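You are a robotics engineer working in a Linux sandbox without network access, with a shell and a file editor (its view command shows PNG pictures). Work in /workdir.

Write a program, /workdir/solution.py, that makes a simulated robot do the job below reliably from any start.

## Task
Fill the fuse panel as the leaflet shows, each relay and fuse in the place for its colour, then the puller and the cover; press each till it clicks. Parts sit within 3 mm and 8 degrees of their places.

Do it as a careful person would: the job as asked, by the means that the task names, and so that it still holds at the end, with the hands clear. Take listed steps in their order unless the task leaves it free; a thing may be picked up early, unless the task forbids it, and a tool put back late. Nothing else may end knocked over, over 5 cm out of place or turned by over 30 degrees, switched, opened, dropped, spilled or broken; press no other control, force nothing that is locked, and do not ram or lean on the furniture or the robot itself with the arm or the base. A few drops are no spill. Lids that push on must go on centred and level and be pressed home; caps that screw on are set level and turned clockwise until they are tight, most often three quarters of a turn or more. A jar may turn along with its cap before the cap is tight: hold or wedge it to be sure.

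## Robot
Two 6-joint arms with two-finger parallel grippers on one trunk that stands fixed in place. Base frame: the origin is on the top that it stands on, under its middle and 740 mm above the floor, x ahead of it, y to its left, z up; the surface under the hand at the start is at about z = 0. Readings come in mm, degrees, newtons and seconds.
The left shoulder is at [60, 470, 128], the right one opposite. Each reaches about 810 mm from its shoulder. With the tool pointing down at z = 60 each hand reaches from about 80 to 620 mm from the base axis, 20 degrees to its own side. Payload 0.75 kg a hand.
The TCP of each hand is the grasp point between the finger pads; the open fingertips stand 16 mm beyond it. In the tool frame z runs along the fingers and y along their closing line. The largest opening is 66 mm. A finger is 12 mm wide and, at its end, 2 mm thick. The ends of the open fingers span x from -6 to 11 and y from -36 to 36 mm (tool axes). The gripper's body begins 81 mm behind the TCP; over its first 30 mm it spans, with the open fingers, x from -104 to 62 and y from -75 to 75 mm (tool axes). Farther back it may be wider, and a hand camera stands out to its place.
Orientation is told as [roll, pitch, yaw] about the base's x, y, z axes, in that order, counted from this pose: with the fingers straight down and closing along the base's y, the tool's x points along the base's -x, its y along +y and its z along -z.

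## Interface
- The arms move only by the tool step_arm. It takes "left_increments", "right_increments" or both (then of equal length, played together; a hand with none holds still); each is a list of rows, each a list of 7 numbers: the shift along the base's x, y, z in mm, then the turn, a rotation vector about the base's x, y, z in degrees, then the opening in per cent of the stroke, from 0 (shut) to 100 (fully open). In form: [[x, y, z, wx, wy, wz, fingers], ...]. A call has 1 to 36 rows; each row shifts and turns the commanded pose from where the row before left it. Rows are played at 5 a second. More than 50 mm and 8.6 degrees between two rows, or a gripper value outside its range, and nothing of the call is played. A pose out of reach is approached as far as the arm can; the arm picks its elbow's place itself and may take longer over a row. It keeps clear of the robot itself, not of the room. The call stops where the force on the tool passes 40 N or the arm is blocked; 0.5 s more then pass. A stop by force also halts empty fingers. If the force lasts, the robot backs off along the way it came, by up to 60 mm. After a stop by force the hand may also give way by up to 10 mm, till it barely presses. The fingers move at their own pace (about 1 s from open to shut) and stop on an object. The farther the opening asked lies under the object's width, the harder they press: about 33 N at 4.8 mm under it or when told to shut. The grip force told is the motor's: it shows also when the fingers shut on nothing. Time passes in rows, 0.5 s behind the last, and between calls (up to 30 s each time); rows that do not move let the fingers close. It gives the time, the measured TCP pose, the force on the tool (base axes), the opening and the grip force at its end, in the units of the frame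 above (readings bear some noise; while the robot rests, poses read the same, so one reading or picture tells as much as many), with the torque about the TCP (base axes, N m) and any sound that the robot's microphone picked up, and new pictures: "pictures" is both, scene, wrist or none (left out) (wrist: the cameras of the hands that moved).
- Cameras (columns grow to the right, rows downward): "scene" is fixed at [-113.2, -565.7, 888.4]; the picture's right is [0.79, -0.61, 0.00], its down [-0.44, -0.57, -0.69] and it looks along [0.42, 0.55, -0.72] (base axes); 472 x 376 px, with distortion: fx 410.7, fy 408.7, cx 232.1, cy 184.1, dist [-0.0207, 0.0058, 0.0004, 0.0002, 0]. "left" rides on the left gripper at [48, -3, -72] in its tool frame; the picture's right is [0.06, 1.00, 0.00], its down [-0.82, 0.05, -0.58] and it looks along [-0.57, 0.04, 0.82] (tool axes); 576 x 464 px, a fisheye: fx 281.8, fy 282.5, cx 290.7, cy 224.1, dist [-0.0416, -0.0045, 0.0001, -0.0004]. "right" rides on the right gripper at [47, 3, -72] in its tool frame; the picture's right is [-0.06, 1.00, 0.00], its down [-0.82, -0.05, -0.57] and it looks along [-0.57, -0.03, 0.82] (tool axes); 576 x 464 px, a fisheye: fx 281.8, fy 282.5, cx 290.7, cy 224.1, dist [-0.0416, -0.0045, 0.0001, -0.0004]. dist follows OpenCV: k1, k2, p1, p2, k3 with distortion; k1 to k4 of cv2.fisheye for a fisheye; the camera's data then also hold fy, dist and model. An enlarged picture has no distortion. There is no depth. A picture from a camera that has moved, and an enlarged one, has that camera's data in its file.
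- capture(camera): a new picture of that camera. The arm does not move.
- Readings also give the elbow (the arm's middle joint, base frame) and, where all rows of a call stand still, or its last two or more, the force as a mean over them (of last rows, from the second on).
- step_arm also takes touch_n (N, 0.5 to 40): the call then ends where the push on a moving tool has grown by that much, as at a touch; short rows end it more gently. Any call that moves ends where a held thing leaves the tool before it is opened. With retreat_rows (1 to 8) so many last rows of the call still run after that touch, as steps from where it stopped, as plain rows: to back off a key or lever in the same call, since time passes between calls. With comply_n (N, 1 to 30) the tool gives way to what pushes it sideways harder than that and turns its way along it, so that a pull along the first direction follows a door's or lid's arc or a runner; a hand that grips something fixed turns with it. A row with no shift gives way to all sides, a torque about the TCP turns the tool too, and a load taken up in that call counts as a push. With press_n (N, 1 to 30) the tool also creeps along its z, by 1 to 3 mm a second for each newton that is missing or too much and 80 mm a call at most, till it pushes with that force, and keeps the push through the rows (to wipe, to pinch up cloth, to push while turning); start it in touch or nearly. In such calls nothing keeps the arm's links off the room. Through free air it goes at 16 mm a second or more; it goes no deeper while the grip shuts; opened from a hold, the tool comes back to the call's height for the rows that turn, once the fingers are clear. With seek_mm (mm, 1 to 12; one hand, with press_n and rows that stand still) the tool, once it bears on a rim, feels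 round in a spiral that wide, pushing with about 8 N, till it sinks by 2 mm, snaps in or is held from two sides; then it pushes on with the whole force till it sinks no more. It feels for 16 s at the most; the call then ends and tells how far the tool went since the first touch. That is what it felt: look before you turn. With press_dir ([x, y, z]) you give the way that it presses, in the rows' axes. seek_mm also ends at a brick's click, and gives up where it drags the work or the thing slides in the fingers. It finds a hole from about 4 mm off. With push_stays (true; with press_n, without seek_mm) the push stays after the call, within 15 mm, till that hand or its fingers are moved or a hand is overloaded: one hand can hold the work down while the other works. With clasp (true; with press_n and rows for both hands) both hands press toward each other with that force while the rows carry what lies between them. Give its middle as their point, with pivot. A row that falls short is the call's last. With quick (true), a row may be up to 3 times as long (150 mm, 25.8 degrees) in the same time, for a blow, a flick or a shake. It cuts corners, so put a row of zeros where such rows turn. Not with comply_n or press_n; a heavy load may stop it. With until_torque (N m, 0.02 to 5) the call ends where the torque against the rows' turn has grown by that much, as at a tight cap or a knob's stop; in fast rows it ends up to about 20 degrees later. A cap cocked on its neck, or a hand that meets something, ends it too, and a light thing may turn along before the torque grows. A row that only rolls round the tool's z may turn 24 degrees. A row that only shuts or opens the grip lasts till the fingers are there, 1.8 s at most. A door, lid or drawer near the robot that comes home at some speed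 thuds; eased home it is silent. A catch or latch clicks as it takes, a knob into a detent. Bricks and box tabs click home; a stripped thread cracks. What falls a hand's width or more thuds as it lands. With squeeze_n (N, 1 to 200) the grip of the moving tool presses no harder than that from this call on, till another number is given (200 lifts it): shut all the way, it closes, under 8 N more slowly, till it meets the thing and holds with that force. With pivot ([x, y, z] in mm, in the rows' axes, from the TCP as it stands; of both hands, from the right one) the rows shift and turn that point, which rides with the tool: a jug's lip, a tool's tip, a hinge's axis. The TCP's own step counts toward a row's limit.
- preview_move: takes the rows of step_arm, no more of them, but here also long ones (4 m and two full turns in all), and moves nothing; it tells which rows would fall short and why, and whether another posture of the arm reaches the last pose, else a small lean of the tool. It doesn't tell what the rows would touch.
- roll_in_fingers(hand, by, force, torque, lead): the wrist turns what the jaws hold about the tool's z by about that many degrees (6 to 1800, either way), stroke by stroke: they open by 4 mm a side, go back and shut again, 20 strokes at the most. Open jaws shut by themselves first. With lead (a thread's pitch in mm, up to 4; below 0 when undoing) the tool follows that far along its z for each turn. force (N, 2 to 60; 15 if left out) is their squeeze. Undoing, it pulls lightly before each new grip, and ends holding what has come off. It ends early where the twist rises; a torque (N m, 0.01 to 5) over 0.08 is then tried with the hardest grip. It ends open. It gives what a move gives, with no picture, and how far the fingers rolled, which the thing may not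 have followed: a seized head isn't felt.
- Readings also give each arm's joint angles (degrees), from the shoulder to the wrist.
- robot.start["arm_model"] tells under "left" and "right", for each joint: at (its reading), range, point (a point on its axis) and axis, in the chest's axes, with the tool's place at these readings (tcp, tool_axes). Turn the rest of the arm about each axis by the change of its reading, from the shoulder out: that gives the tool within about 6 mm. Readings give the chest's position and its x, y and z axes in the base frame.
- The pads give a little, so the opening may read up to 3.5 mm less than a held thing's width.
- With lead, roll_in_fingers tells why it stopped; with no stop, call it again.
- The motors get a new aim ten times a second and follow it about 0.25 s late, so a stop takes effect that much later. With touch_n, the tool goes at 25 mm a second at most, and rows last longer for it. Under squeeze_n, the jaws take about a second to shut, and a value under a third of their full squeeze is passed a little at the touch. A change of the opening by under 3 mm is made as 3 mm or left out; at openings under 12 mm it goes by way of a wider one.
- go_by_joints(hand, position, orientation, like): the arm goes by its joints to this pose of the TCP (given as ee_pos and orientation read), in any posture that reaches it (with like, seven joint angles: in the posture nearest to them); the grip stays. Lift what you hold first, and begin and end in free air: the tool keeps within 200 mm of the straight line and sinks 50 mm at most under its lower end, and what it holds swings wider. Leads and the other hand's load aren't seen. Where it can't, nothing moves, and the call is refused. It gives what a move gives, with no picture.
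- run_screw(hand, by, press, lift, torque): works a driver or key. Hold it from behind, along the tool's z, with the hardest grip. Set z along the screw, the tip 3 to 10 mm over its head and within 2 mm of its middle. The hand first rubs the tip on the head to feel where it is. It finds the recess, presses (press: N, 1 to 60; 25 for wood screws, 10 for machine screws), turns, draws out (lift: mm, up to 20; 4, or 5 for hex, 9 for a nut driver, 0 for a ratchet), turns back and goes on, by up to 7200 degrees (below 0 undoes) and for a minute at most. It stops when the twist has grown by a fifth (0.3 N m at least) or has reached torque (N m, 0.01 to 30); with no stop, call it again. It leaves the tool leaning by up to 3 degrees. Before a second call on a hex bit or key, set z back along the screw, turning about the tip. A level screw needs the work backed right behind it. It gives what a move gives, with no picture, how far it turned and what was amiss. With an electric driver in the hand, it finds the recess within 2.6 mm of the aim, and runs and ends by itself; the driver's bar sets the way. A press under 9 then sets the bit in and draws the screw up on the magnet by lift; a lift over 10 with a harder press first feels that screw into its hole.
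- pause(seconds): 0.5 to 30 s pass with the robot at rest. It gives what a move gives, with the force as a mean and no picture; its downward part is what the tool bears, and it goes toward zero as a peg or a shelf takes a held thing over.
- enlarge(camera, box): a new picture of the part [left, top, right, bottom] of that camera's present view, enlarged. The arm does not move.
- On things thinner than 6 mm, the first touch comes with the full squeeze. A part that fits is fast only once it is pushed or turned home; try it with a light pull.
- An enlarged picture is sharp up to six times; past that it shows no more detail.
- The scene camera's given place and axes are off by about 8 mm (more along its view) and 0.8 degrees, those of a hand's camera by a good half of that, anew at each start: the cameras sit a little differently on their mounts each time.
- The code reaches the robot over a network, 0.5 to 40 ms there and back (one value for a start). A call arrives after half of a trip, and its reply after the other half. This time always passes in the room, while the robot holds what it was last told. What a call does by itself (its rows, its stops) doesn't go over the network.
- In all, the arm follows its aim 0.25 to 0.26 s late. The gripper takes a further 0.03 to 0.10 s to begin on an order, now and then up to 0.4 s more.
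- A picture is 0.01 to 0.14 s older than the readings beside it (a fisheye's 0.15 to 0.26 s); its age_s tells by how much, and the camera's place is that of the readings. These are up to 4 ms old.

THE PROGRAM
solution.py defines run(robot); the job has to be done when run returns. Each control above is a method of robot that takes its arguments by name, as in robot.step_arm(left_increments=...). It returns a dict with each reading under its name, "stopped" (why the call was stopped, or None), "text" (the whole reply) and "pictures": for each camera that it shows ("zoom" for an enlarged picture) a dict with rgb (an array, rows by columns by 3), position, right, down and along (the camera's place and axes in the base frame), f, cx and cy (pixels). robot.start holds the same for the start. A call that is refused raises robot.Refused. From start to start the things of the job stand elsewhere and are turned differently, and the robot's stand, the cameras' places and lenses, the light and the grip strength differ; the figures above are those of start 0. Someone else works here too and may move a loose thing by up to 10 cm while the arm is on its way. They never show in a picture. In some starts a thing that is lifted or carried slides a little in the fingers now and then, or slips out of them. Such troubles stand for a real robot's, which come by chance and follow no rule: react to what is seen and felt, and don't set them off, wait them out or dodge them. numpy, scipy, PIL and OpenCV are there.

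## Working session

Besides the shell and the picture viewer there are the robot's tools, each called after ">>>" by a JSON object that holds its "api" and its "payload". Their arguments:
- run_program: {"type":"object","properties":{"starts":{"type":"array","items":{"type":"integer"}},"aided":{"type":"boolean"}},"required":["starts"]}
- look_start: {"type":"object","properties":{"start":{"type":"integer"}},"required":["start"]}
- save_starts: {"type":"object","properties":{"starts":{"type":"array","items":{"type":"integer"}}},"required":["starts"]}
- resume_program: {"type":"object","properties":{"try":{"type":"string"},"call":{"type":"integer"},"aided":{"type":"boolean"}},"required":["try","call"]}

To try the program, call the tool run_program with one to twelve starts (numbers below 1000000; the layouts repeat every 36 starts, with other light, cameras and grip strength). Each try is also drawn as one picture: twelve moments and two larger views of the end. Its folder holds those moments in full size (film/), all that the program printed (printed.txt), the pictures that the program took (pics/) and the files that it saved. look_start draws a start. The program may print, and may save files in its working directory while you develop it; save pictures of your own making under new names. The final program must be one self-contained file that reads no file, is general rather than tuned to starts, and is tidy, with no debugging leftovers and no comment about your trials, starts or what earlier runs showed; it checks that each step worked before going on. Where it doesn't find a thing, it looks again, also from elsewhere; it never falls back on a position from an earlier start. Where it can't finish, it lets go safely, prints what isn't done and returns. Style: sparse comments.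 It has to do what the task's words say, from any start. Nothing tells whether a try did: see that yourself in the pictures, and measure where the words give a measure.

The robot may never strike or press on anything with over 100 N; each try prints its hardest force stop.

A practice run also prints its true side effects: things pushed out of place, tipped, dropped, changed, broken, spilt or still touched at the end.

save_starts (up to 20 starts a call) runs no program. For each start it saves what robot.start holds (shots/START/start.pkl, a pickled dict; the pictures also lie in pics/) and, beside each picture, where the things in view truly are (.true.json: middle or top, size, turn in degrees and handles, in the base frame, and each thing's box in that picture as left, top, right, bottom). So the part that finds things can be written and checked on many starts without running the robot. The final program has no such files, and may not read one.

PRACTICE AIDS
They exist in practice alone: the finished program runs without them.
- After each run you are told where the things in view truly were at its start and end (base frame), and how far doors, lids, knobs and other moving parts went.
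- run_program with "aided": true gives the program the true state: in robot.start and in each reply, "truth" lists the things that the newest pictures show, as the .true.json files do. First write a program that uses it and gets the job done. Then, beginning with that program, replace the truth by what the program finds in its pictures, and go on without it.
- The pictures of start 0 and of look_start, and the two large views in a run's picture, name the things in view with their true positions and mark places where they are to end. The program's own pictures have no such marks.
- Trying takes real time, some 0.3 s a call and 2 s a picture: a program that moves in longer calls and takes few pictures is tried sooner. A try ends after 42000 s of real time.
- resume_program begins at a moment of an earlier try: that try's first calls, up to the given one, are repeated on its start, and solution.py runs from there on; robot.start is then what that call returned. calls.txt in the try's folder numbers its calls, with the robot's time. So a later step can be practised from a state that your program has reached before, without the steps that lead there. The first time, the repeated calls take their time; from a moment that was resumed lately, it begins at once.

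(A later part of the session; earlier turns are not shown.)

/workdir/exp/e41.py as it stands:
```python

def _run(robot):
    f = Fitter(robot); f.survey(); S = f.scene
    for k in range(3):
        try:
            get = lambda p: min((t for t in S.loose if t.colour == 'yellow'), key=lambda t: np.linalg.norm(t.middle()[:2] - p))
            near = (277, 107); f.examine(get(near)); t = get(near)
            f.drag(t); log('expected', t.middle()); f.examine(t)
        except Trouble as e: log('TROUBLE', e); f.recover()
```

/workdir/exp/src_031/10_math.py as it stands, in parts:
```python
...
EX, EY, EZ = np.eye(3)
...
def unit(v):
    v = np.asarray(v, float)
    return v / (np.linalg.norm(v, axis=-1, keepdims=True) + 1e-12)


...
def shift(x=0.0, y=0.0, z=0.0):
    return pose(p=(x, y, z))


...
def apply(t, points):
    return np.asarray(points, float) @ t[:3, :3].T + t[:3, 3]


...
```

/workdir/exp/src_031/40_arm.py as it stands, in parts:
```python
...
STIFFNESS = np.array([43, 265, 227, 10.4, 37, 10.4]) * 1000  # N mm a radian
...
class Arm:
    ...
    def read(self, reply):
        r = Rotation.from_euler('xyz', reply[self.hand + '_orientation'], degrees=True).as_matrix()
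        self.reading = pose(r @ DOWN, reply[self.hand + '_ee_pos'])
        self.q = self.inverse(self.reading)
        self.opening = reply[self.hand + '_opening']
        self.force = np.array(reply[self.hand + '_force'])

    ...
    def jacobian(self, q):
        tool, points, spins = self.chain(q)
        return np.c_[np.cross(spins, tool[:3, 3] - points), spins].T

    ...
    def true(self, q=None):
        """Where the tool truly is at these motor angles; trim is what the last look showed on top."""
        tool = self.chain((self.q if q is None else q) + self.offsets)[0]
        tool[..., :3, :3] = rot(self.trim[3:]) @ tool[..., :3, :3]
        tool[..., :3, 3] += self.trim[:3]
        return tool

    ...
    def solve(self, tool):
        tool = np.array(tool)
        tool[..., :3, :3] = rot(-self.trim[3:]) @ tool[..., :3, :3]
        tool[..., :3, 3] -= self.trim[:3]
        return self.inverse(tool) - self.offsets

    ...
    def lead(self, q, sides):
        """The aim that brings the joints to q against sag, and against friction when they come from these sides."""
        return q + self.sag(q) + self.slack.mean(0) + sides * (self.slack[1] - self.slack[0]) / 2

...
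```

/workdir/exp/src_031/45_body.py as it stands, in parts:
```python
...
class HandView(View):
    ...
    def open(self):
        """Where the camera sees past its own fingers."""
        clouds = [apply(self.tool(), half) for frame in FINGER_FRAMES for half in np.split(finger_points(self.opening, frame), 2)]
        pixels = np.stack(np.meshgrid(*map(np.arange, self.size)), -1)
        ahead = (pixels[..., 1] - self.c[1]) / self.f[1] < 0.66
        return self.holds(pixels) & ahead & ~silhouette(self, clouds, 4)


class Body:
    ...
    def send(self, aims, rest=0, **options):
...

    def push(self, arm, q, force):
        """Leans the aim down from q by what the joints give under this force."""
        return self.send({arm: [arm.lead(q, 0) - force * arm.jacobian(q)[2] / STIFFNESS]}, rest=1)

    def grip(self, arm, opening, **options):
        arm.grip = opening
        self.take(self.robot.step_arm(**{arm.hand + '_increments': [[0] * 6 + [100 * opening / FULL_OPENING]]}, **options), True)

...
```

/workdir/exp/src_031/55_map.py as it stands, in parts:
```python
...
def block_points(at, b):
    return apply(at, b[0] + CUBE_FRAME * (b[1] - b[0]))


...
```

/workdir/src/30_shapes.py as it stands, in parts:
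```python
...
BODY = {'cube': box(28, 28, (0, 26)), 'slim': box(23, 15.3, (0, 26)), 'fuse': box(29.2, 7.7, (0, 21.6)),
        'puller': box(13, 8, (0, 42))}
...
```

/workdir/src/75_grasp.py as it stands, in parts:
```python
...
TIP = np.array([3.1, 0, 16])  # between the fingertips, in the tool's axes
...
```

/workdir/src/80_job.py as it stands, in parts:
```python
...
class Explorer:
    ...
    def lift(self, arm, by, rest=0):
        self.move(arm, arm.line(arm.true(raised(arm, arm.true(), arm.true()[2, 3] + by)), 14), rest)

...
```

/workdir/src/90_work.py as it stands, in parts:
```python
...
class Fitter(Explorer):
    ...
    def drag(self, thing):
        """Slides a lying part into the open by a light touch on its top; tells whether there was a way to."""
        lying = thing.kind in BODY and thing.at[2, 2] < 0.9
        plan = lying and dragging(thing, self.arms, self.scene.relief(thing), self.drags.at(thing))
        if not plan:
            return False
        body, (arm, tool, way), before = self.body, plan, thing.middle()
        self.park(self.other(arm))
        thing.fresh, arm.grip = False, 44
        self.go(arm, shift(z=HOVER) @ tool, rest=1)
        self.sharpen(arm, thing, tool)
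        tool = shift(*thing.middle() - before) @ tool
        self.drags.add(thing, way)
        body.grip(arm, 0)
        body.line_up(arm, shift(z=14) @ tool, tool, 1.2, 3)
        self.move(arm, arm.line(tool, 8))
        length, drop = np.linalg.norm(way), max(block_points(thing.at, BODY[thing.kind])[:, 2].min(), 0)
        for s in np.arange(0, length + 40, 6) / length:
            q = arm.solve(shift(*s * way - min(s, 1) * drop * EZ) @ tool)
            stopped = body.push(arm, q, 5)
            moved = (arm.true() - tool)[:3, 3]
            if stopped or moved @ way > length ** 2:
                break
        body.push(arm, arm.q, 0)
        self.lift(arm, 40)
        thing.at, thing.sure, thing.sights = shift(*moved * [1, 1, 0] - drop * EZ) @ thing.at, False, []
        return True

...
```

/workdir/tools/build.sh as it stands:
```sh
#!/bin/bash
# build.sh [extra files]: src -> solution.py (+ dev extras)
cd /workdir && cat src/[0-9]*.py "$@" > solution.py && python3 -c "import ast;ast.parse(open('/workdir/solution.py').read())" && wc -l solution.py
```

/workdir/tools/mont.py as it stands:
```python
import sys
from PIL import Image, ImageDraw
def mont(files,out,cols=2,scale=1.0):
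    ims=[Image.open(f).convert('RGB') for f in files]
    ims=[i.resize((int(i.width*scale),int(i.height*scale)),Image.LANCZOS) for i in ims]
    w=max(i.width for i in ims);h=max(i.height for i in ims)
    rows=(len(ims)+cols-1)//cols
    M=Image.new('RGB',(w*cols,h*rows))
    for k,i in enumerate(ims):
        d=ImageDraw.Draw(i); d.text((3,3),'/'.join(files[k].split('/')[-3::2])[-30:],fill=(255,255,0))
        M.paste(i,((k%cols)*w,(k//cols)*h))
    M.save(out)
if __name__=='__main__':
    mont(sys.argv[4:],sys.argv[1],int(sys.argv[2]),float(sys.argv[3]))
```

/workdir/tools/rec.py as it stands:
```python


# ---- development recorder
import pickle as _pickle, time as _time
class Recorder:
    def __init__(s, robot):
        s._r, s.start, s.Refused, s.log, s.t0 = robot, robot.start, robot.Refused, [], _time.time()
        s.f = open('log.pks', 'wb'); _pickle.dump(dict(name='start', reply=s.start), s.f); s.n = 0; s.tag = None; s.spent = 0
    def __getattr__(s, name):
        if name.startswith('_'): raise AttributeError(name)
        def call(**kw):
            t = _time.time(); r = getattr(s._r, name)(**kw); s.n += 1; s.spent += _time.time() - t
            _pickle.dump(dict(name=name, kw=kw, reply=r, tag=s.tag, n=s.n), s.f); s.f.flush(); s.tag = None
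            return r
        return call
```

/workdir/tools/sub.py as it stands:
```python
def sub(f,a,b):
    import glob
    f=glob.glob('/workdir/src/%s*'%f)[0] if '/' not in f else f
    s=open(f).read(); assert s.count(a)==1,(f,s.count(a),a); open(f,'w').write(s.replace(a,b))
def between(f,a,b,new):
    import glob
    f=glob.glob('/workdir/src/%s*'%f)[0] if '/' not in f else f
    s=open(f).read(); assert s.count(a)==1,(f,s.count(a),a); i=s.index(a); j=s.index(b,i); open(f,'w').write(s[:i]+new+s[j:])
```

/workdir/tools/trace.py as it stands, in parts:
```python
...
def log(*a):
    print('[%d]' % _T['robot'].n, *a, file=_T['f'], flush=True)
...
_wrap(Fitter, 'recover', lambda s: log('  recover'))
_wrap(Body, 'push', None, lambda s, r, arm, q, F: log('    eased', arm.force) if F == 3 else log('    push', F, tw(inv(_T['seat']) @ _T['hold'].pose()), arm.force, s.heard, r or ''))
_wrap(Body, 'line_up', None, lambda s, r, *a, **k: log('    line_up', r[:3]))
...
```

```bash
cd /workdir && for r in 024_start10 026_start46; do echo == $r; grep -A7 -E "pick yellow\[2[67]" runs/$r/trace.txt | grep -E "pick yellow|grip|TROUBLE|STOPPED|look_in|set down|hand over" | cut -c1-130; done; cd runs/033_start82;  python3 /workdir/tools/mont.py /workdir/v/a.jpg 3 0.7 t0039_behold.jpg t0065_behold.jpg t0086_behold.jpg
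```

```text
== 024_start10
[486]   pick yellow[277, 106, 10]0.89 left axis 2 open+10 tilt 0 skew 0
[492]     grip left 0.0 34.7 9.7 [-0.9  1.3  7. ]
[494]     fit look_in_hand left 0.42 n45 [-2.   0.8  1.8  1.   2.3 -0.2]
[494]     fit look_in_hand left 0.46 n44 [-3.3  0.   0.7 -0.6 -2.1 10.3]
[494] TROUBLE it is not to be made out between the fingers
[700]   pick yellow[277, 107, 13]0.93 left axis 2 open+13 tilt 12 skew 10
[706]     grip left 0.0 37.1 9.7 [-2.1  1.1  4.8]
[708] TROUBLE the fingers missed it
[713]   pick yellow[279, 107, 10]0.83 left axis 2 open+10 tilt 20 skew 0
[719]     grip left 0.0 32.3 10.0 [-0.4  2.7 -0.3]
[721]     STOPPED stopped in row 4 (left hand): the held thing left the tool; the commanded pose is now the measured one
[721] TROUBLE the yellow fuse slipped out of the left hand
[755]   pick yellow[279, 107, 10]0.80 left axis 2 open+10 tilt 0 skew 0
[761]     grip left 0.0 32.5 10.1 [ 3.6 -3.   7.5]
[763]     STOPPED stopped in row 4 (left hand): the held thing left the tool; the commanded pose is now the measured one
[763] TROUBLE the yellow fuse slipped out of the left hand
[775]   pick yellow[276, 107, 14]0.83 left axis 2 open+16 tilt 13 skew 18
[781]     grip left 0.0 38.1 9.9 [-0.6 -0.1  5.1]
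[783] TROUBLE the fingers missed it
[788]   pick yellow[277, 106, 14]0.93 left axis 2 open+16 tilt 17 skew 18
[794]     grip left 0.0 38.2 10.1 [-0.8  0.4  4.1]
[796] TROUBLE the fingers missed it
[823]   pick yellow[276, 107, 15]0.82 left axis 2 open+16 tilt 14 skew 18
[829]     grip left 0.0 37.1 9.4 [ 0.2 -1.7  4.7]
[831] TROUBLE the fingers missed it
[836]   pick yellow[278, 107, 14]0.86 left axis 2 open+17 tilt 17 skew 20
[844]     grip left 0.0 33.0 9.7 [-0.4  3.7 -0.5]
[846]     STOPPED stopped in row 4 (left hand): the held thing left the tool; the commanded pose is now the measured one
[846] TROUBLE the yellow fuse slipped out of the left hand
[852]   pick yellow[276, 107, 15]0.84 left axis 0 open+2 tilt 32 skew 0
[863]     grip left 0.0 28.2 32.9 [ 0.7 -0.1  5.2]
[865]     STOPPED stopped in row 5 (left hand): the held thing left the tool; the commanded pose is now the measured one
[865] TROUBLE the yellow fuse slipped out of the left hand
[872]   pick yellow[270, 105, 19]0.80 left axis 1 open+13 tilt 26 skew 10
[878]     grip left 0.0 7.0 32.5 [-1.   1.4  7.5]
[880]     fit look_in_hand left 0.89 n98 [ 0.7 -0.2  2.2 -1.   3.6 -0.5]
[882]     fit look_in_hand left 0.90 n106 [ 0.   0.1  0.6 -0.2 -0.8  0.7]
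== 026_start46
[380]   pick yellow[277, 107, 10]0.85 left axis 2 open+10 tilt 0 skew 0
[386]     grip left 0.0 35.4 9.8 [-1.6  0.9  7.8]
[388]     fit look_in_hand left 0.67 n66 [-3.3  1.   0.6  0.3 -2.8  4.1]
[388]     fit look_in_hand left 0.64 n61 [-8.3  1.3  0.1 -0.7 -1.6 -6.1]
[388]   set down [187.8  -5.8  16.9]
[389] TROUBLE the yellow fuse slipped out of the left hand
[602]   pick yellow[279, 107, 11]0.77 left axis 2 open+10 tilt 7 skew 0
[610]     grip left 0.0 35.4 9.6 [ 1.4 -0.3  3.4]
[612]     fit look_in_hand left 0.46 n63 [-0.7  1.7  0.7 -0.3 -2.1  0.2]
[612]     fit look_in_hand left 0.45 n59 [ 6.4  4.3  0.9 -0.2 -2.2  6. ]
[612] TROUBLE it is not to be made out between the fingers
[619]   pick yellow[277, 108, 10]0.89 left axis 2 open+10 tilt 0 skew 0
[625]     grip left 0.0 32.9 9.7 [ 2.4 -2.4  4.4]
[627]     STOPPED stopped in row 5 (left hand): the held thing left the tool; the commanded pose is now the measured one
[627] TROUBLE the yellow fuse slipped out of the left hand
[633]   pick yellow[276, 107, 11]0.82 left axis 2 open+10 tilt 3 skew 0
[635] TROUBLE it does not lie as expected
[640]   pick yellow[278, 107, 14]0.88 left axis 2 open+17 tilt 3 skew 20
[646]     grip left 0.0 37.0 9.6 [ 1.  -3.5  6.7]
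[648]     fit look_in_hand left 0.62 n82 [ 1.6 -2.3  0.6  1.4  0.6  0.9]
[648]     fit look_in_hand left 0.66 n83 [-7.2  6.2 -0.3 -0.2 -0.4 -6. ]
[648]   set down [187.2 -14.3  17.6]
[649] TROUBLE the yellow fuse slipped out of the left hand
[660]   pick yellow[275, 106, 16]0.79 left axis 2 open+17 tilt 13 skew 20
[666]     grip left 0.0 32.1 9.7 [-0.2  2.2  2.4]
[668]     STOPPED stopped in row 4 (left hand): the held thing left the tool; the commanded pose is now the measured one
[668] TROUBLE the yellow fuse slipped out of the left hand
[674]   pick yellow[274, 107, 18]0.97 left axis 0 open+2 tilt 23 skew 0
[681]     grip left 0.0 28.1 32.9 [ 2.4 -1.   8.7]
[683]     STOPPED stopped in row 5 (left hand): the held thing left the tool; the commanded pose is now the measured one
[683] TROUBLE the yellow fuse slipped out of the left hand
[693]   pick yellow[272, 106, 22]0.96 left axis 1 open+13 tilt 25 skew 10
[699]     grip left 0.0 6.8 32.6 [ 2.1 -0.6  6.1]
[701]     STOPPED stopped in row 4 (left hand): the force on the tool passed its limit at 45 N (the readings are from after the st
[701] TROUBLE the left hand was stopped: stopped in row 4 (left hand): the force on the tool passed its limit at 45 N (the reading
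[702]   set down [195.1 -18.   37.5]
```

View /workdir/v/a.jpg

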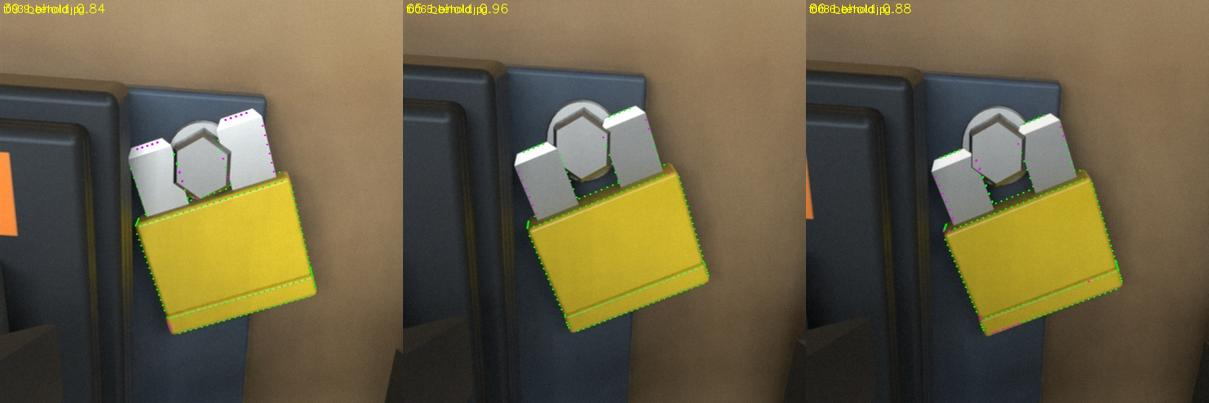

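```bash
cd /workdir && cat > /tmp/ed.py <<'E'
exec(open('/workdir/tools/sub.py').read())
between('45','''    def push(self''','''    def grip(self''','''    def push(self, arm, q, force, pull=np.zeros(3)):
        """Leans the aim from q by what the joints give under a downward force and a sideways pull."""
        return self.send({arm: [arm.lead(q, 0) + (pull - force * EZ) @ arm.jacobian(q)[:3] / STIFFNESS]}, rest=1)

''')
between('90','''        length, drop = np.linalg''','''        body.push(arm, arm.q, 0)
        self.lift(arm, 40)''','''        along, length, gone, pull = unit(way), np.linalg.norm(way), 0, 0
        drop = max(block_points(thing.at, BODY[thing.kind])[:, 2].min(), 0)
        for k in range(int(length / 6) + 14):
            wiggle = (-1) ** k * max(pull - 3, 0) * np.cross(along, EZ)
            goal = shift(*(gone + 8) * along + wiggle - gone / length * drop * EZ) @ tool
            stopped = body.push(arm, arm.solve(goal), 5 + pull, pull * along)
            moved = apply(arm.true(), TIP) - apply(tool, TIP)
            gone, step = moved @ along, moved @ along - gone
            pull = np.clip(pull + 3 - step, 0, 12)
            if stopped or gone > length:
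                break
''')
sub('/workdir/tools/trace.py',"lambda s, r, arm, q, F: log('    eased'","lambda s, r, arm, q, F, *a: log('    eased'")
E
python3 /tmp/ed.py; sed -i 's/for k in range(3):/for k in range(2):/' exp/e41.py; tools/build.sh tools/rec.py tools/trace.py exp/e41.py
```

```text
2439 solution.py
```

>>> {"api": "run_program", "payload": {"starts": [82]}}

```text
start 82: the program ran to its end; ended at 108 s after 87 calls; force stops 0; side effects: none; picture: runs/034_start82/film.png
truly, at the start (base frame, mm): cube relay middle [202.0, -80.0, 14.0], turned 72.0 degrees; cube relay middle [466.0, -68.0, 14.0], turned 61.0 degrees; cube relay middle [433.0, -243.0, 14.0], turned 129.0 degrees; slim relay middle [196.0, 18.0, 8.0], turned -129.0 degrees; slim relay middle [204.0, -147.0, 8.0], turned -67.0 degrees; maxi fuse middle [472.0, 242.0, 4.0], turned -41.0 degrees; maxi fuse middle [404.0, 115.0, 4.0], turned 9.0 degrees; maxi fuse middle [439.0, -153.0, 4.0], turned -158.0 degrees; maxi fuse middle [121.0, 63.0, 4.0], turned -169.0 degrees; maxi fuse middle [405.0, -30.0, 4.0], turned 98.0 degrees; maxi fuse middle [270.0, 103.0, 12.0], turned -158.0 degrees; maxi fuse middle [202.0, 245.0, 4.0], turned -77.0 degrees; maxi fuse middle [466.0, 88.0, 4.0], turned 52.0 degrees; fuse puller middle [275.0, -307.0, 25.0], turned -112.0 degrees; panel cover middle [363.0, 425.0, 38.0], turned 179.0 degrees; spare fuse middle [325.0, 168.0, 21.0], turned -90.0 degrees
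truly, at the end (base frame, mm): cube relay middle [202.0, -80.0, 14.0], turned 72.0 degrees; cube relay middle [466.0, -68.0, 14.0], turned 61.0 degrees; cube relay middle [433.0, -243.0, 14.0], turned 129.0 degrees; slim relay middle [196.0, 18.0, 8.0], turned -129.0 degrees; slim relay middle [204.0, -147.0, 8.0], turned -67.0 degrees; maxi fuse middle [472.0, 242.0, 4.0], turned -41.0 degrees; maxi fuse middle [404.0, 115.0, 4.0], turned 9.0 degrees; maxi fuse middle [439.0, -153.0, 4.0], turned -158.0 degrees; maxi fuse middle [121.0, 63.0, 4.0], turned -169.0 degrees; maxi fuse middle [405.0, -30.0, 4.0], turned 98.0 degrees; maxi fuse middle [271.0, 104.0, 11.0], turned 38.0 degrees; maxi fuse middle [202.0, 245.0, 4.0], turned -77.0 degrees; maxi fuse middle [466.0, 88.0, 4.0], turned 52.0 degrees; fuse puller middle [275.0, -307.0, 25.0], turned -112.0 degrees; panel cover middle [363.0, 425.0, 38.0], turned 179.0 degrees; spare fuse middle [325.0, 168.0, 21.0], turned -90.0 degrees
```

```bash
cd /workdir && grep -vE "line_up|fit sight|survey|grip" runs/034_start82/trace.txt | cut -c1-110 | head -56
```

```text
[34]   examine yellow?[279, 113, 9]1.05
[37]     seen yellow[278, 107, 10]0.85
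[37]   drag yellow[278, 107, 10]0.85 ('left', 'tilt 0', array([39.8, 23. ,  0. ]))
[39]     fit behold left 0.86 n148 [ 0.4  0.3  0.9 -0.2  0.3  0.4]
[44]     push 5 [279.7 108.   16.    0.5 179.9  -0.1] [-4.   2.8  7.1] [] 
[45]     push 6.5741543587673545 [280.8 108.2  15.9   1.3 179.7  -0.2] [-6.3 -1.8  8.4] [] 
[46]     push 8.45603353874406 [287.  111.9  15.9   2.2 178.5   1.1] [-9.4 -1.7  9.7] [] 
[47]     push 5.0 [286.9 112.   15.9   0.8 179.9  -0.5] [-2.7 -0.9 10.8] [] 
[48]     push 8.072271000325637 [288.6 112.9  15.9   2.2 179.2   0.4] [-9.4 -1.4 10.9] [] 
[49]     push 9.059836408526458 [319.2 136.5   9.2  -1.3 177.6   3.4] [ 1.2 -1.3  2.8] [] 
[50]     push 0 [319.7 135.9   9.1  -1.3 177.5   3.2] [ 1.1 -0.3 -0.2] [] 
[51] expected [319.2 136.5   4. ]
[51]   examine yellow?[319, 136, 4]0.85
[54]     seen yellow[278, 107, 10]0.77
[54]   examine yellow[278, 107, 10]0.77
[57]     seen yellow[278, 108, 10]0.90
[57]   drag yellow[278, 108, 10]0.90 ('left', 'tilt 0', array([86.9, 23.3,  0. ]))
[59]     fit behold left 0.85 n144 [ 0.7  0.3  0.2  0.3  0.1 -0.3]
[66]     push 5 [ 277.8  108.9   15.6  -23.9 -178.1    0.6] [-7.3  4.6  6.5] [] 
[67]     push 8.279721991332947 [280.4 109.4  15.8  25.5 177.4   0.5] [-12.1   2.1  12.7] [] 
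[68]     push 8.634629763461282 [282.9 109.8  15.9  26.3 176.9   1. ] [-14.1   4.1  12.8] [] 
[69]     push 9.093599235957385 [290.4 112.9  16.3  26.  176.3   1.1] [-10.2   0.1  11.3] [] 
[70]     push 5.0 [ 294.1  114.5   15.6  -23.8 -178.4   -0.4] [-7.8  7.9 10. ] [] 
[71]     push 5.0 [ 294.3  114.3   15.7  -24.2 -178.2   -0.1] [-7.6  7.2 11.4] [] 
[72]     push 7.8976589279456775 [318.3 130.3   6.4  22.6 177.6   3.3] [-3.1  3.8  0.7] [] 
[73]     push 5.0 [ 326.6  124.4    7.3  -23.3 -178.1   -0.8] [-6.7  6.9  0.7] [] 
[74]     push 5.0 [ 331.8  126.7    6.9  -23.3 -178.1   -0.8] [-5.3  6.4  0.4] [] 
[75]     push 5.0 [ 337.1  128.4    6.4  -23.3 -178.1   -0.8] [-5.   6.7 -0.1] [] 
[76]     push 5.0 [ 342.1  130.1    5.8  -23.5 -178.1   -0.8] [-5.5  6.4  0.2] [] 
[77]     push 5.0 [ 347.1  130.9    5.7  -23.3 -178.1   -0.8] [-6.   6.5  0.5] [] 
[78]     push 5.0 [ 351.1  131.9    5.8  -23.3 -178.1   -0.8] [-5.7  7.1  1. ] [] 
[79]     push 5.0 [ 354.1  132.3    4.8  -23.5 -178.1   -0.8] [-6.4  5.6  0.6] [] 
[80]     push 5.0 [ 357.   132.3    5.   -23.5 -178.1   -0.8] [-5.9  7.2  0.4] [] 
[81]     push 5.189687291917849 [ 361.9  134.1    5.3  -23.3 -178.1   -0.7] [-6.6  6.4 -0.4] [] 
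[82]     push 5.0 [ 365.9  135.3    5.1  -23.3 -178.1   -0.9] [-6.3  6.3  0.4] [] 
[83]     push 0 [ 365.7  135.6    5.1  -23.3 -178.    -0.9] [-1.5  1.6 -1.4] [] 
[84] expected [365.9 135.3   4. ]
[84]   examine yellow?[366, 135, 4]0.90
[87]     fit pullers left 0.29 n17 [-5.7  3.1 -0.  -0.  -0.1 -0.4]
[87]     seen yellow[400, 116, 4]0.88
[87] END real=80
```

```bash
cd /workdir; ls; wc -l src/*; cat tools/build.sh
```

```text
exp
pics
runs
shots
solution.py
src
start0
tools
v
   115 src/10_math.py
   265 src/20_fit.py
   137 src/30_shapes.py
   157 src/40_arm.py
   117 src/45_body.py
   128 src/50_scene.py
   146 src/55_map.py
   440 src/60_find.py
    59 src/70_plan.py
   238 src/75_grasp.py
   165 src/80_job.py
   367 src/90_work.py
  2334 total
#!/bin/bash
# build.sh [extra files]: src -> solution.py (+ dev extras)
cd /workdir && cat src/[0-9]*.py "$@" > solution.py && python3 -c "import ast;ast.parse(open('/workdir/solution.py').read())" && wc -l solution.py
```

```bash
cd /workdir; cat src/90_work*
```

```text
# ---------------------------------------------------------------- the work

TRAVEL = {'cube': BLADE, 'slim': BLADE, 'fuse': BLADE, 'puller': 13.6, 'cover': DECK - LEDGE}  # from the mouth to the seat
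ENTERED = {'cube': 8, 'slim': 8, 'fuse': 8, 'puller': 6.5, 'cover': 5}  # lower than this over the seat, it has found its way in
FORCES = (6, 12, 19, 26, 32, 38, 44)
DITHER = (0, 0, 1.5, -1.5)  # along the tool's x, which a single view tells least well


def around(at, kind, margin):
    """Points for an enlarged view of a part, or of the cover's handle."""
    b = HANDLE if kind == 'cover' else gripped_box(kind, 2 * bool(BLADES[kind]))
    return apply(at, corners(b + np.array([[-margin], [margin]]) * (1 + (kind == 'puller'))))


def stripe_turn(view, kind, at):
    """The turn about its axis that brings a relay's stripe to where it shows, and how plain that is."""
    (outer, inner), ends = KEYED[kind]
    x = np.add.outer([outer - 0.6, (outer + inner) / 2, inner + 0.8], np.arange(-1.5, 1.6, 0.25))
    points = np.stack(np.broadcast_arrays(x[..., None], np.linspace(*ends, 25)[2:-2], HEIGHT[kind]), -1)
    angles, marks = range(0, 360, 90 if kind == 'cube' else 180), []
    for angle in angles:
        pale = np.log(view.sample(view.smooth.min(-1), view.project(apply(at @ turn(EZ, angle), points))) + 9)
        steps = pale[1] - pale[::2]
        marks.append(max(np.percentile((sign * steps).min(0), 20, axis=1).max() for sign in (1, -1)[:1 + (kind == 'cube')]))
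    return angles[np.argmax(marks)], max(marks) - sorted(marks)[-2]


class Fitter(Explorer):
    def install(self, kind, colour, seat):
        """Brings a thing of this colour into its seat."""
        for thing in self.scene.loose:
            thing.fresh, thing.sights = False, []
        for _ in range(16):
            try:
                if self.bring(self.locate(kind, colour, seat), seat):
                    self.scene.seat(Thing(kind, colour, seat))
                    return
            except Trouble as trouble:
                print(f'{colour} {kind}: {trouble}')
                self.recover()
        raise Unfinished(f'the {colour} {kind} would not go in')

    def bring(self, thing, seat):
        """Takes a thing as far towards its seat as one go allows; tells whether it is in."""
        cramping = self.lies_on(thing) + [other for other in self.scene.loose if other is not thing and at_seat(other, seat)]
        if cramping:
            self.make_room(thing, cramping)
            return False
        plan = best_grasp(thing, self.arms, seat, self.scene.relief(thing), self.grasps.at(thing))[1]
        if len(self.grasps.at(thing)) >= 2 * (1 + len(self.drags.at(thing))) and self.drag(thing):
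            return False
        if plan is None:
            self.make_room(thing, [])
            return False
        self.pick(thing, *plan)
        return self.deliver(seat)

    def deliver(self, seat):
        """Brings what is held into its seat, or puts it down; tells whether it is in."""
        dither = itertools.cycle(DITHER)
        for _ in range(6):
            hold = self.hold
            cost, step, plan = next_step(hold, self.other(hold.arm), seat, self.scene.relief())
            if cost == np.inf:
                break
            if step == 'set down':
                self.set_down(plan)
                return False
            if step == 'hand over':
                self.hand_over(*plan)
            else:
                hold.at = plan
                if self.plug_in(seat, next(dither)):
                    return True
        raise Trouble('it sits badly in the fingers')

    def lies_on(self, thing):
        """The loose parts that lie on this one."""
        points = apply(thing.at, BODY[thing.kind].mean(0) + 0.8 * LATTICE * size_of(thing.kind)) if thing.kind in BODY else None
        return [other for other in self.scene.loose if points is not None and other is not thing and other.sure
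                and apart(other, thing) < 40 and other.middle()[2] > thing.middle()[2]
                and Relief(other.blocks()).gap(points) < 0]

    def make_room(self, thing, cramping):
        """Looks again at what hems in a thing or its seat, and moves one thing out of the way."""
        near = [other for other in self.scene.loose if other is not thing and apart(other, thing) < 60]
        for other in cramping + sorted(near, key=lambda other: apart(other, thing)):
            if not other.sure:
                return self.examine(other) if len(other.sights) < 2 else self.scene.forget(other)
            if other.colour not in ('brown', 'white'):
                plan = best_grasp(other, self.arms, None, self.scene.relief(other), self.grasps.at(other))[1]
                if plan:
                    self.pick(other, *plan)
                    return self.deliver(None)
        if not any(map(self.drag, cramping + [thing])):
            thing.fresh = False
            self.grasps.add(thing, np.zeros((4, 4)))
            raise Trouble('there is no way to take it')

    # ---- taking and laying down

    def behold(self, arm, thing, mm, degrees):
        """Fits a thing right under the hand."""
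        view, scene = self.body.look(arm, around(thing.at, thing.kind, 9)), self.scene
        cov = sway(shift(*thing.middle() + [0, 0, 40 * (thing.kind == 'cover')]), thing.at, mm, degrees)
        screens = view.fingers() + block_solids(blocks_of([*scene.carriers, *scene.seated]))
        screens += block_solids(scene.panel.blocks()) if thing.at[2, 3] > 20 else []
        return Fit(thing.shape, thing.at, cov, [view], screens, floor=0.03)

    def sharpen(self, arm, thing, tool):
        """Corrects a thing's pose by a look from right above the tool's goal, which it gives corrected too."""
        fit = self.behold(arm, thing, 2.5, [0.7, 0.7, 3] if np.abs(thing.at[2, :3]).max() > 0.998 else 4)
        goal = fit.at @ inv(thing.at) @ tool
        if fit.share < min(0.7, thing.merit - 0.12) or np.linalg.norm((goal - tool)[:3, 3]) > 11:
            thing.sure = thing.kind == 'cover'
            raise Trouble('it does not lie as expected')
        thing.at = fit.at
        return goal

    def pick(self, thing, hold, grip, opening):
        body, arm, kind = self.body, hold.arm, thing.kind
        self.park(self.other(arm))
        thing.fresh, arm.grip = False, opening
        self.go(arm, thing.at @ grip @ shift(z=-HOVER), rest=1)
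        tool = self.sharpen(arm, thing, thing.at @ grip)
        self.grasps.add(thing, tool)
        relief = self.scene.relief()
        ways = [tool @ shift(z=-back) for back in (14, 20, 28, 36)]
        above = next((way for way in ways if relief.gap(apply(way, finger_points(opening)), 7) > 4), ways[-1])
        body.line_up(arm, above, tool, 1.2, 3)
        self.move(arm, arm.line(tool, 8))
        if arm.force[2] > 11:
            body.push(arm, arm.q, 3)
        body.grip(arm, 0, squeeze_n=12 if hold.axis() == 2 else 200)
        if not -4.5 < arm.opening - hold.width() < 4:
            body.grip(arm, max(opening, arm.opening + 6))
            self.move(arm, arm.line(above))
            raise Trouble('the fingers missed it')
        self.scene.forget(thing)
        self.hold, hold.origin = hold, tool
        self.lift(arm, 45, rest=1)
        self.look_in_hand(doubtful=kind in BODY and (kind != 'puller' or thing.at[2, 2] < 0.9))
        self.grasps.pop()

    def drag(self, thing):
        """Slides a lying part into the open by a light touch on its top; tells whether there was a way to."""
        lying = thing.kind in BODY and thing.at[2, 2] < 0.9
        plan = lying and dragging(thing, self.arms, self.scene.relief(thing), self.drags.at(thing))
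        if not plan:
            return False
        body, (arm, tool, way), before = self.body, plan, thing.middle()
        self.park(self.other(arm))
        thing.fresh, arm.grip = False, 44
        self.go(arm, shift(z=HOVER) @ tool, rest=1)
        self.sharpen(arm, thing, tool)
        tool = shift(*thing.middle() - before) @ tool
        self.drags.add(thing, way)
        body.grip(arm, 0)
        body.line_up(arm, shift(z=14) @ tool, tool, 1.2, 3)
        self.move(arm, arm.line(tool, 8))
        along, length, gone, pull = unit(way), np.linalg.norm(way), 0, 0
        drop = max(block_points(thing.at, BODY[thing.kind])[:, 2].min(), 0)
        for k in range(int(length / 6) + 14):
            wiggle = (-1) ** k * max(pull - 3, 0) * np.cross(along, EZ)
            goal = shift(*(gone + 8) * along + wiggle - gone / length * drop * EZ) @ tool
            stopped = body.push(arm, arm.solve(goal), 5 + pull, pull * along)
            moved = apply(arm.true(), TIP) - apply(tool, TIP)
            gone, step = moved @ along, moved @ along - gone
            pull = np.clip(pull + 3 - step, 0, 12)
            if stopped or gone > length:
                break
        body.push(arm, arm.q, 0)
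        self.lift(arm, 40)
        thing.at, thing.sure, thing.sights = shift(*moved * [1, 1, 0] - drop * EZ) @ thing.at, False, []
        return True

    def look_in_hand(self, doubtful=False):
        """Finds how the thing sits between the fingers; gives by how many mm and degrees that has changed."""
        hold = self.hold
        arm, kind, before = hold.arm, hold.kind, hold.at

        def worth(fit):
            return fit.support + 4 * (fit.at[:3, 2] @ before[:3, 2] > 0.7)

        view = self.body.look(arm, None if kind == 'cover' else around(hold.pose(), kind, 9))
        view.at, fits = arm.mount, []
        screens = finger_solids(arm.opening) + placed(inv(arm.true()) @ self.scene.panel.at, self.scene.face.solids) * (kind != 'cover')
        for wide in (1, 2.5):
            cov = sway(shift(*CONTACT), before, [2 * wide, 0.7, 2 * wide], [2, 4 * wide, 2])
            fit = Fit(hold.thing.shape, before, cov, [view], screens, floor=0.03)
            striped = kind in KEYED and lean(fit.at[:3, 2], -EZ) < 35
            if fit.share > 0.4 and (doubtful or (striped and stripe_turn(view, kind, fit.at)[1] < 0.25)):
                fit = max(turned_fits(kind, turned_alike(kind, fit.at), 1, 2, view, screens), key=worth)
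            fits.append(fit)
            if fit.share > 0.75:
                break
        fit = max(fits, key=worth)
        if fit.share < 0.5:
            raise Trouble('it is not to be made out between the fingers')
        hold.at = fit.at
        if kind in KEYED and lean(hold.at[:3, 2], -EZ) < 35:
            angle, plainness = stripe_turn(view, kind, hold.at)
            hold.at = hold.at @ turn(EZ, angle * (plainness > 0.25))
        change = twist(inv(before) @ hold.at)
        return np.linalg.norm(change[:3]) + np.linalg.norm(change[3:]) / DEG

    def set_down(self, tool):
        hold, arm = self.hold, self.hold.arm
        self.park(self.other(arm))
        self.go(arm, shift(z=30) @ tool)
        self.move(arm, arm.line(tool, 8))
        self.hold = None
        self.body.grip(arm, hold.width() + 9)
        thing = hold.thing
        thing.at, thing.fresh, thing.merit, thing.sights = tool @ hold.at, True, 0.9, []
        self.scene.remember(thing)
        self.move(arm, arm.line(arm.true() @ shift(z=-40)))

    def hand_over(self, place, taken):
        body, hold = self.body, self.hold
        giver, taker, depth = hold.arm, taken.arm, DEPTH[hold.kind]
        giver.correct()
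        self.go(giver, place @ inv(hold.at), rest=1)
        if self.look_in_hand() > 7:
            return
        place, taker.grip = hold.pose(), taken.width() + 10
        tool = place @ inv(taken.at)
        self.go(taker, tool @ shift(z=-depth - 65))
        self.move(taker, taker.line(tool @ shift(z=-depth - 18)), rest=1)
        view = body.look(taker, around(place, hold.kind, 12))
        screens = view.fingers() + placed(giver.true(), finger_solids(giver.opening))
        fit = Fit(hold.thing.shape, place, spread([3, 3, 1.5], 1), [view], screens, floor=0.03)
        if fit.share > 0.55:
            tool = fit.at @ inv(taken.at)
        body.line_up(taker, tool @ shift(z=-depth - 7), tool, 1.2, 3)
        self.move(taker, taker.line(tool, 8))
        body.grip(taker, 0, squeeze_n=200)
        if -4.5 < taker.opening - taken.width() < 3:
            self.hold, taken.origin = taken, None
            done = giver
        else:
            done = taker
        body.grip(done, (hold if done is giver else taken).width() + 10)
        self.move(done, done.line(done.true() @ shift(z=-65)))
        self.park(done)
        self.look_in_hand()

    # ---- plugging in

    def plug_in(self, seat, dither):
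        """Lowers the held thing into its seat and presses it home; tells whether it got in."""
        body, hold = self.body, self.hold
        arm, travel, entered = hold.arm, TRAVEL[hold.kind], ENTERED[hold.kind]

        def at(height):
            return seat @ shift(z=height) @ inv(hold.at) @ shift(x=dither)

        self.park(self.other(arm))
        arm.correct()
        self.go(arm, at(travel + 16), rest=1)
        if self.look_in_hand() > 12:
            return False
        self.register(body.look(arm))
        for _ in range(2):
            body.line_up(arm, at(travel + 4), at(travel - 5), 0.8)
            self.register(body.look(arm), 1.5, 0.4)
            if np.linalg.norm((arm.true() @ hold.at - at(0) @ hold.at)[:2, 3]) < 1:
                break
        else:
            body.line_up(arm, at(travel + 4), at(travel - 5), 0.8)
        body.heard.clear()
        self.move(arm, np.r_[arm.line(at(travel - 5), 4), arm.line(at(0), 4, arm.solve(at(travel - 5)))], rest=1)
        self.press(arm, at(0), entered)
        if not body.heard and (arm.true() - at(0))[2, 3] < entered:
            self.look_in_hand()
        *aside, height = (hold.pose() - seat)[:3, 3]
        if not body.heard and not (-4.5 < height < entered and np.linalg.norm(aside) < 4):
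            self.move(arm, arm.line(at(travel + 16)), rest=1)
            return False
        self.hold = None
        body.grip(arm, hold.release())
        self.lift(arm, 32, rest=1)
        if not body.heard:
            hold.thing.at = seat @ shift(z=max(height, 1))
            self.press_home(arm, hold.thing, seat)
        return True

    def press(self, arm, tool, entered):
        """Pushes down towards a pose, harder and harder, until it has clicked and is home, is stuck outside or slides off."""
        for force in FORCES:
            *aside, height = (arm.true() - tool)[:3, 3]
            home = self.body.heard and force > (26 if height < 1.5 else 32)
            if home or height < -4 or np.linalg.norm(aside) > 6 or (force > 12 and height > entered):
                break
            if self.body.push(arm, arm.solve(tool), force):
                break
        self.body.push(arm, arm.q, 0)

    def press_home(self, arm, thing, seat):
        """Presses with shut fingers on a thing that stands in its seat; if it does not click, it counts as loose again."""
        body, r = self.body, axes(-EZ, arm.true()[:3, 0])
        r = r if arm.room(pose(r, arm.true()[:3, 3])) > 2 else arm.true()[:3, :3]
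        for last in (False, False, True):
            fit = self.behold(arm, thing, [1.5, 1.5, 2.5], [3, 3, 2])
            thing.fresh, thing.merit, thing.sights = fit.share > 0.55, fit.share, []
            thing.sure = thing.fresh or thing.kind == 'cover'
            if last or not thing.fresh:
                break
            top = apply(fit.at, [0, 0, HEIGHT[thing.kind]])
            tool = pose(r, [*top[:2], seat[2, 3] + HEIGHT[thing.kind]] - r @ TIP)
            body.grip(arm, 0)
            body.line_up(arm, shift(z=14) @ tool, tool, 1)
            body.play({arm: arm.line(shift(z=-2.5) @ tool, 4)}, rest=1)
            self.press(arm, tool, ENTERED[thing.kind])
            self.lift(arm, 24)
            if body.heard:
                return
            body.grip(arm, 30)
        self.scene.remember(thing)
        raise Trouble('it did not click')

    # ---- when something goes wrong

    def recover(self):
        """Frees both hands and brings them clear."""
        hold = self.hold
        if hold:
            self.body.grip(hold.arm, 0)
        for arm in self.arms:
            if not self.holds(arm) and lean(arm.true()[:3, 2], -EZ) > 25:
                self.body.play({arm: arm.line(arm.true() @ shift(z=-40))})
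        if hold and hold.arm.opening > 3:
            try:
                self.lift(hold.arm, 40)
                tool = setting_down(hold, self.arms, self.scene.relief())[1] if hold.kind in BODY else None
                if tool is not None or hold.origin is not None:
                    self.set_down(hold.origin if tool is None else tool)
                    hold.thing.fresh = False
            except Trouble as trouble:
                print(trouble)
        if self.hold:
            self.hold, thing = None, hold.thing
            self.body.grip(hold.arm, hold.width() + 10)
            place = hold.pose()[:3, 3] * [1, 1, 0]
            thing.at = flat(hold.pose()) if thing.kind == 'cover' else shift(*place + self.scene.terrain().under(place) * EZ)
            thing.sure, thing.fresh, thing.merit, thing.sights = thing.kind == 'cover', False, 0.6, []
            self.scene.remember(thing)
        for arm in self.arms:
            self.body.play({arm: arm.line(arm.true(raised(arm, arm.true(), 110)))})


def run(robot):
    fitter = Fitter(robot)
    scene = fitter.scene
    try:
        while scene.panel is None or (scene.cover is None and fitter.surveys < 3):
            with contextlib.suppress(Trouble):
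                fitter.survey()
        while len(scene.seated) < len(STEPS):
            fitter.install(*scene.due())
    except Unfinished as reason:
        print(f'Giving up: {reason}. Not done:', ', '.join(f'{colour} {kind}' for kind, colour, _, _ in STEPS[len(scene.seated):]))
    for arm in fitter.arms:
        with contextlib.suppress(Trouble):
            fitter.park(arm)
```

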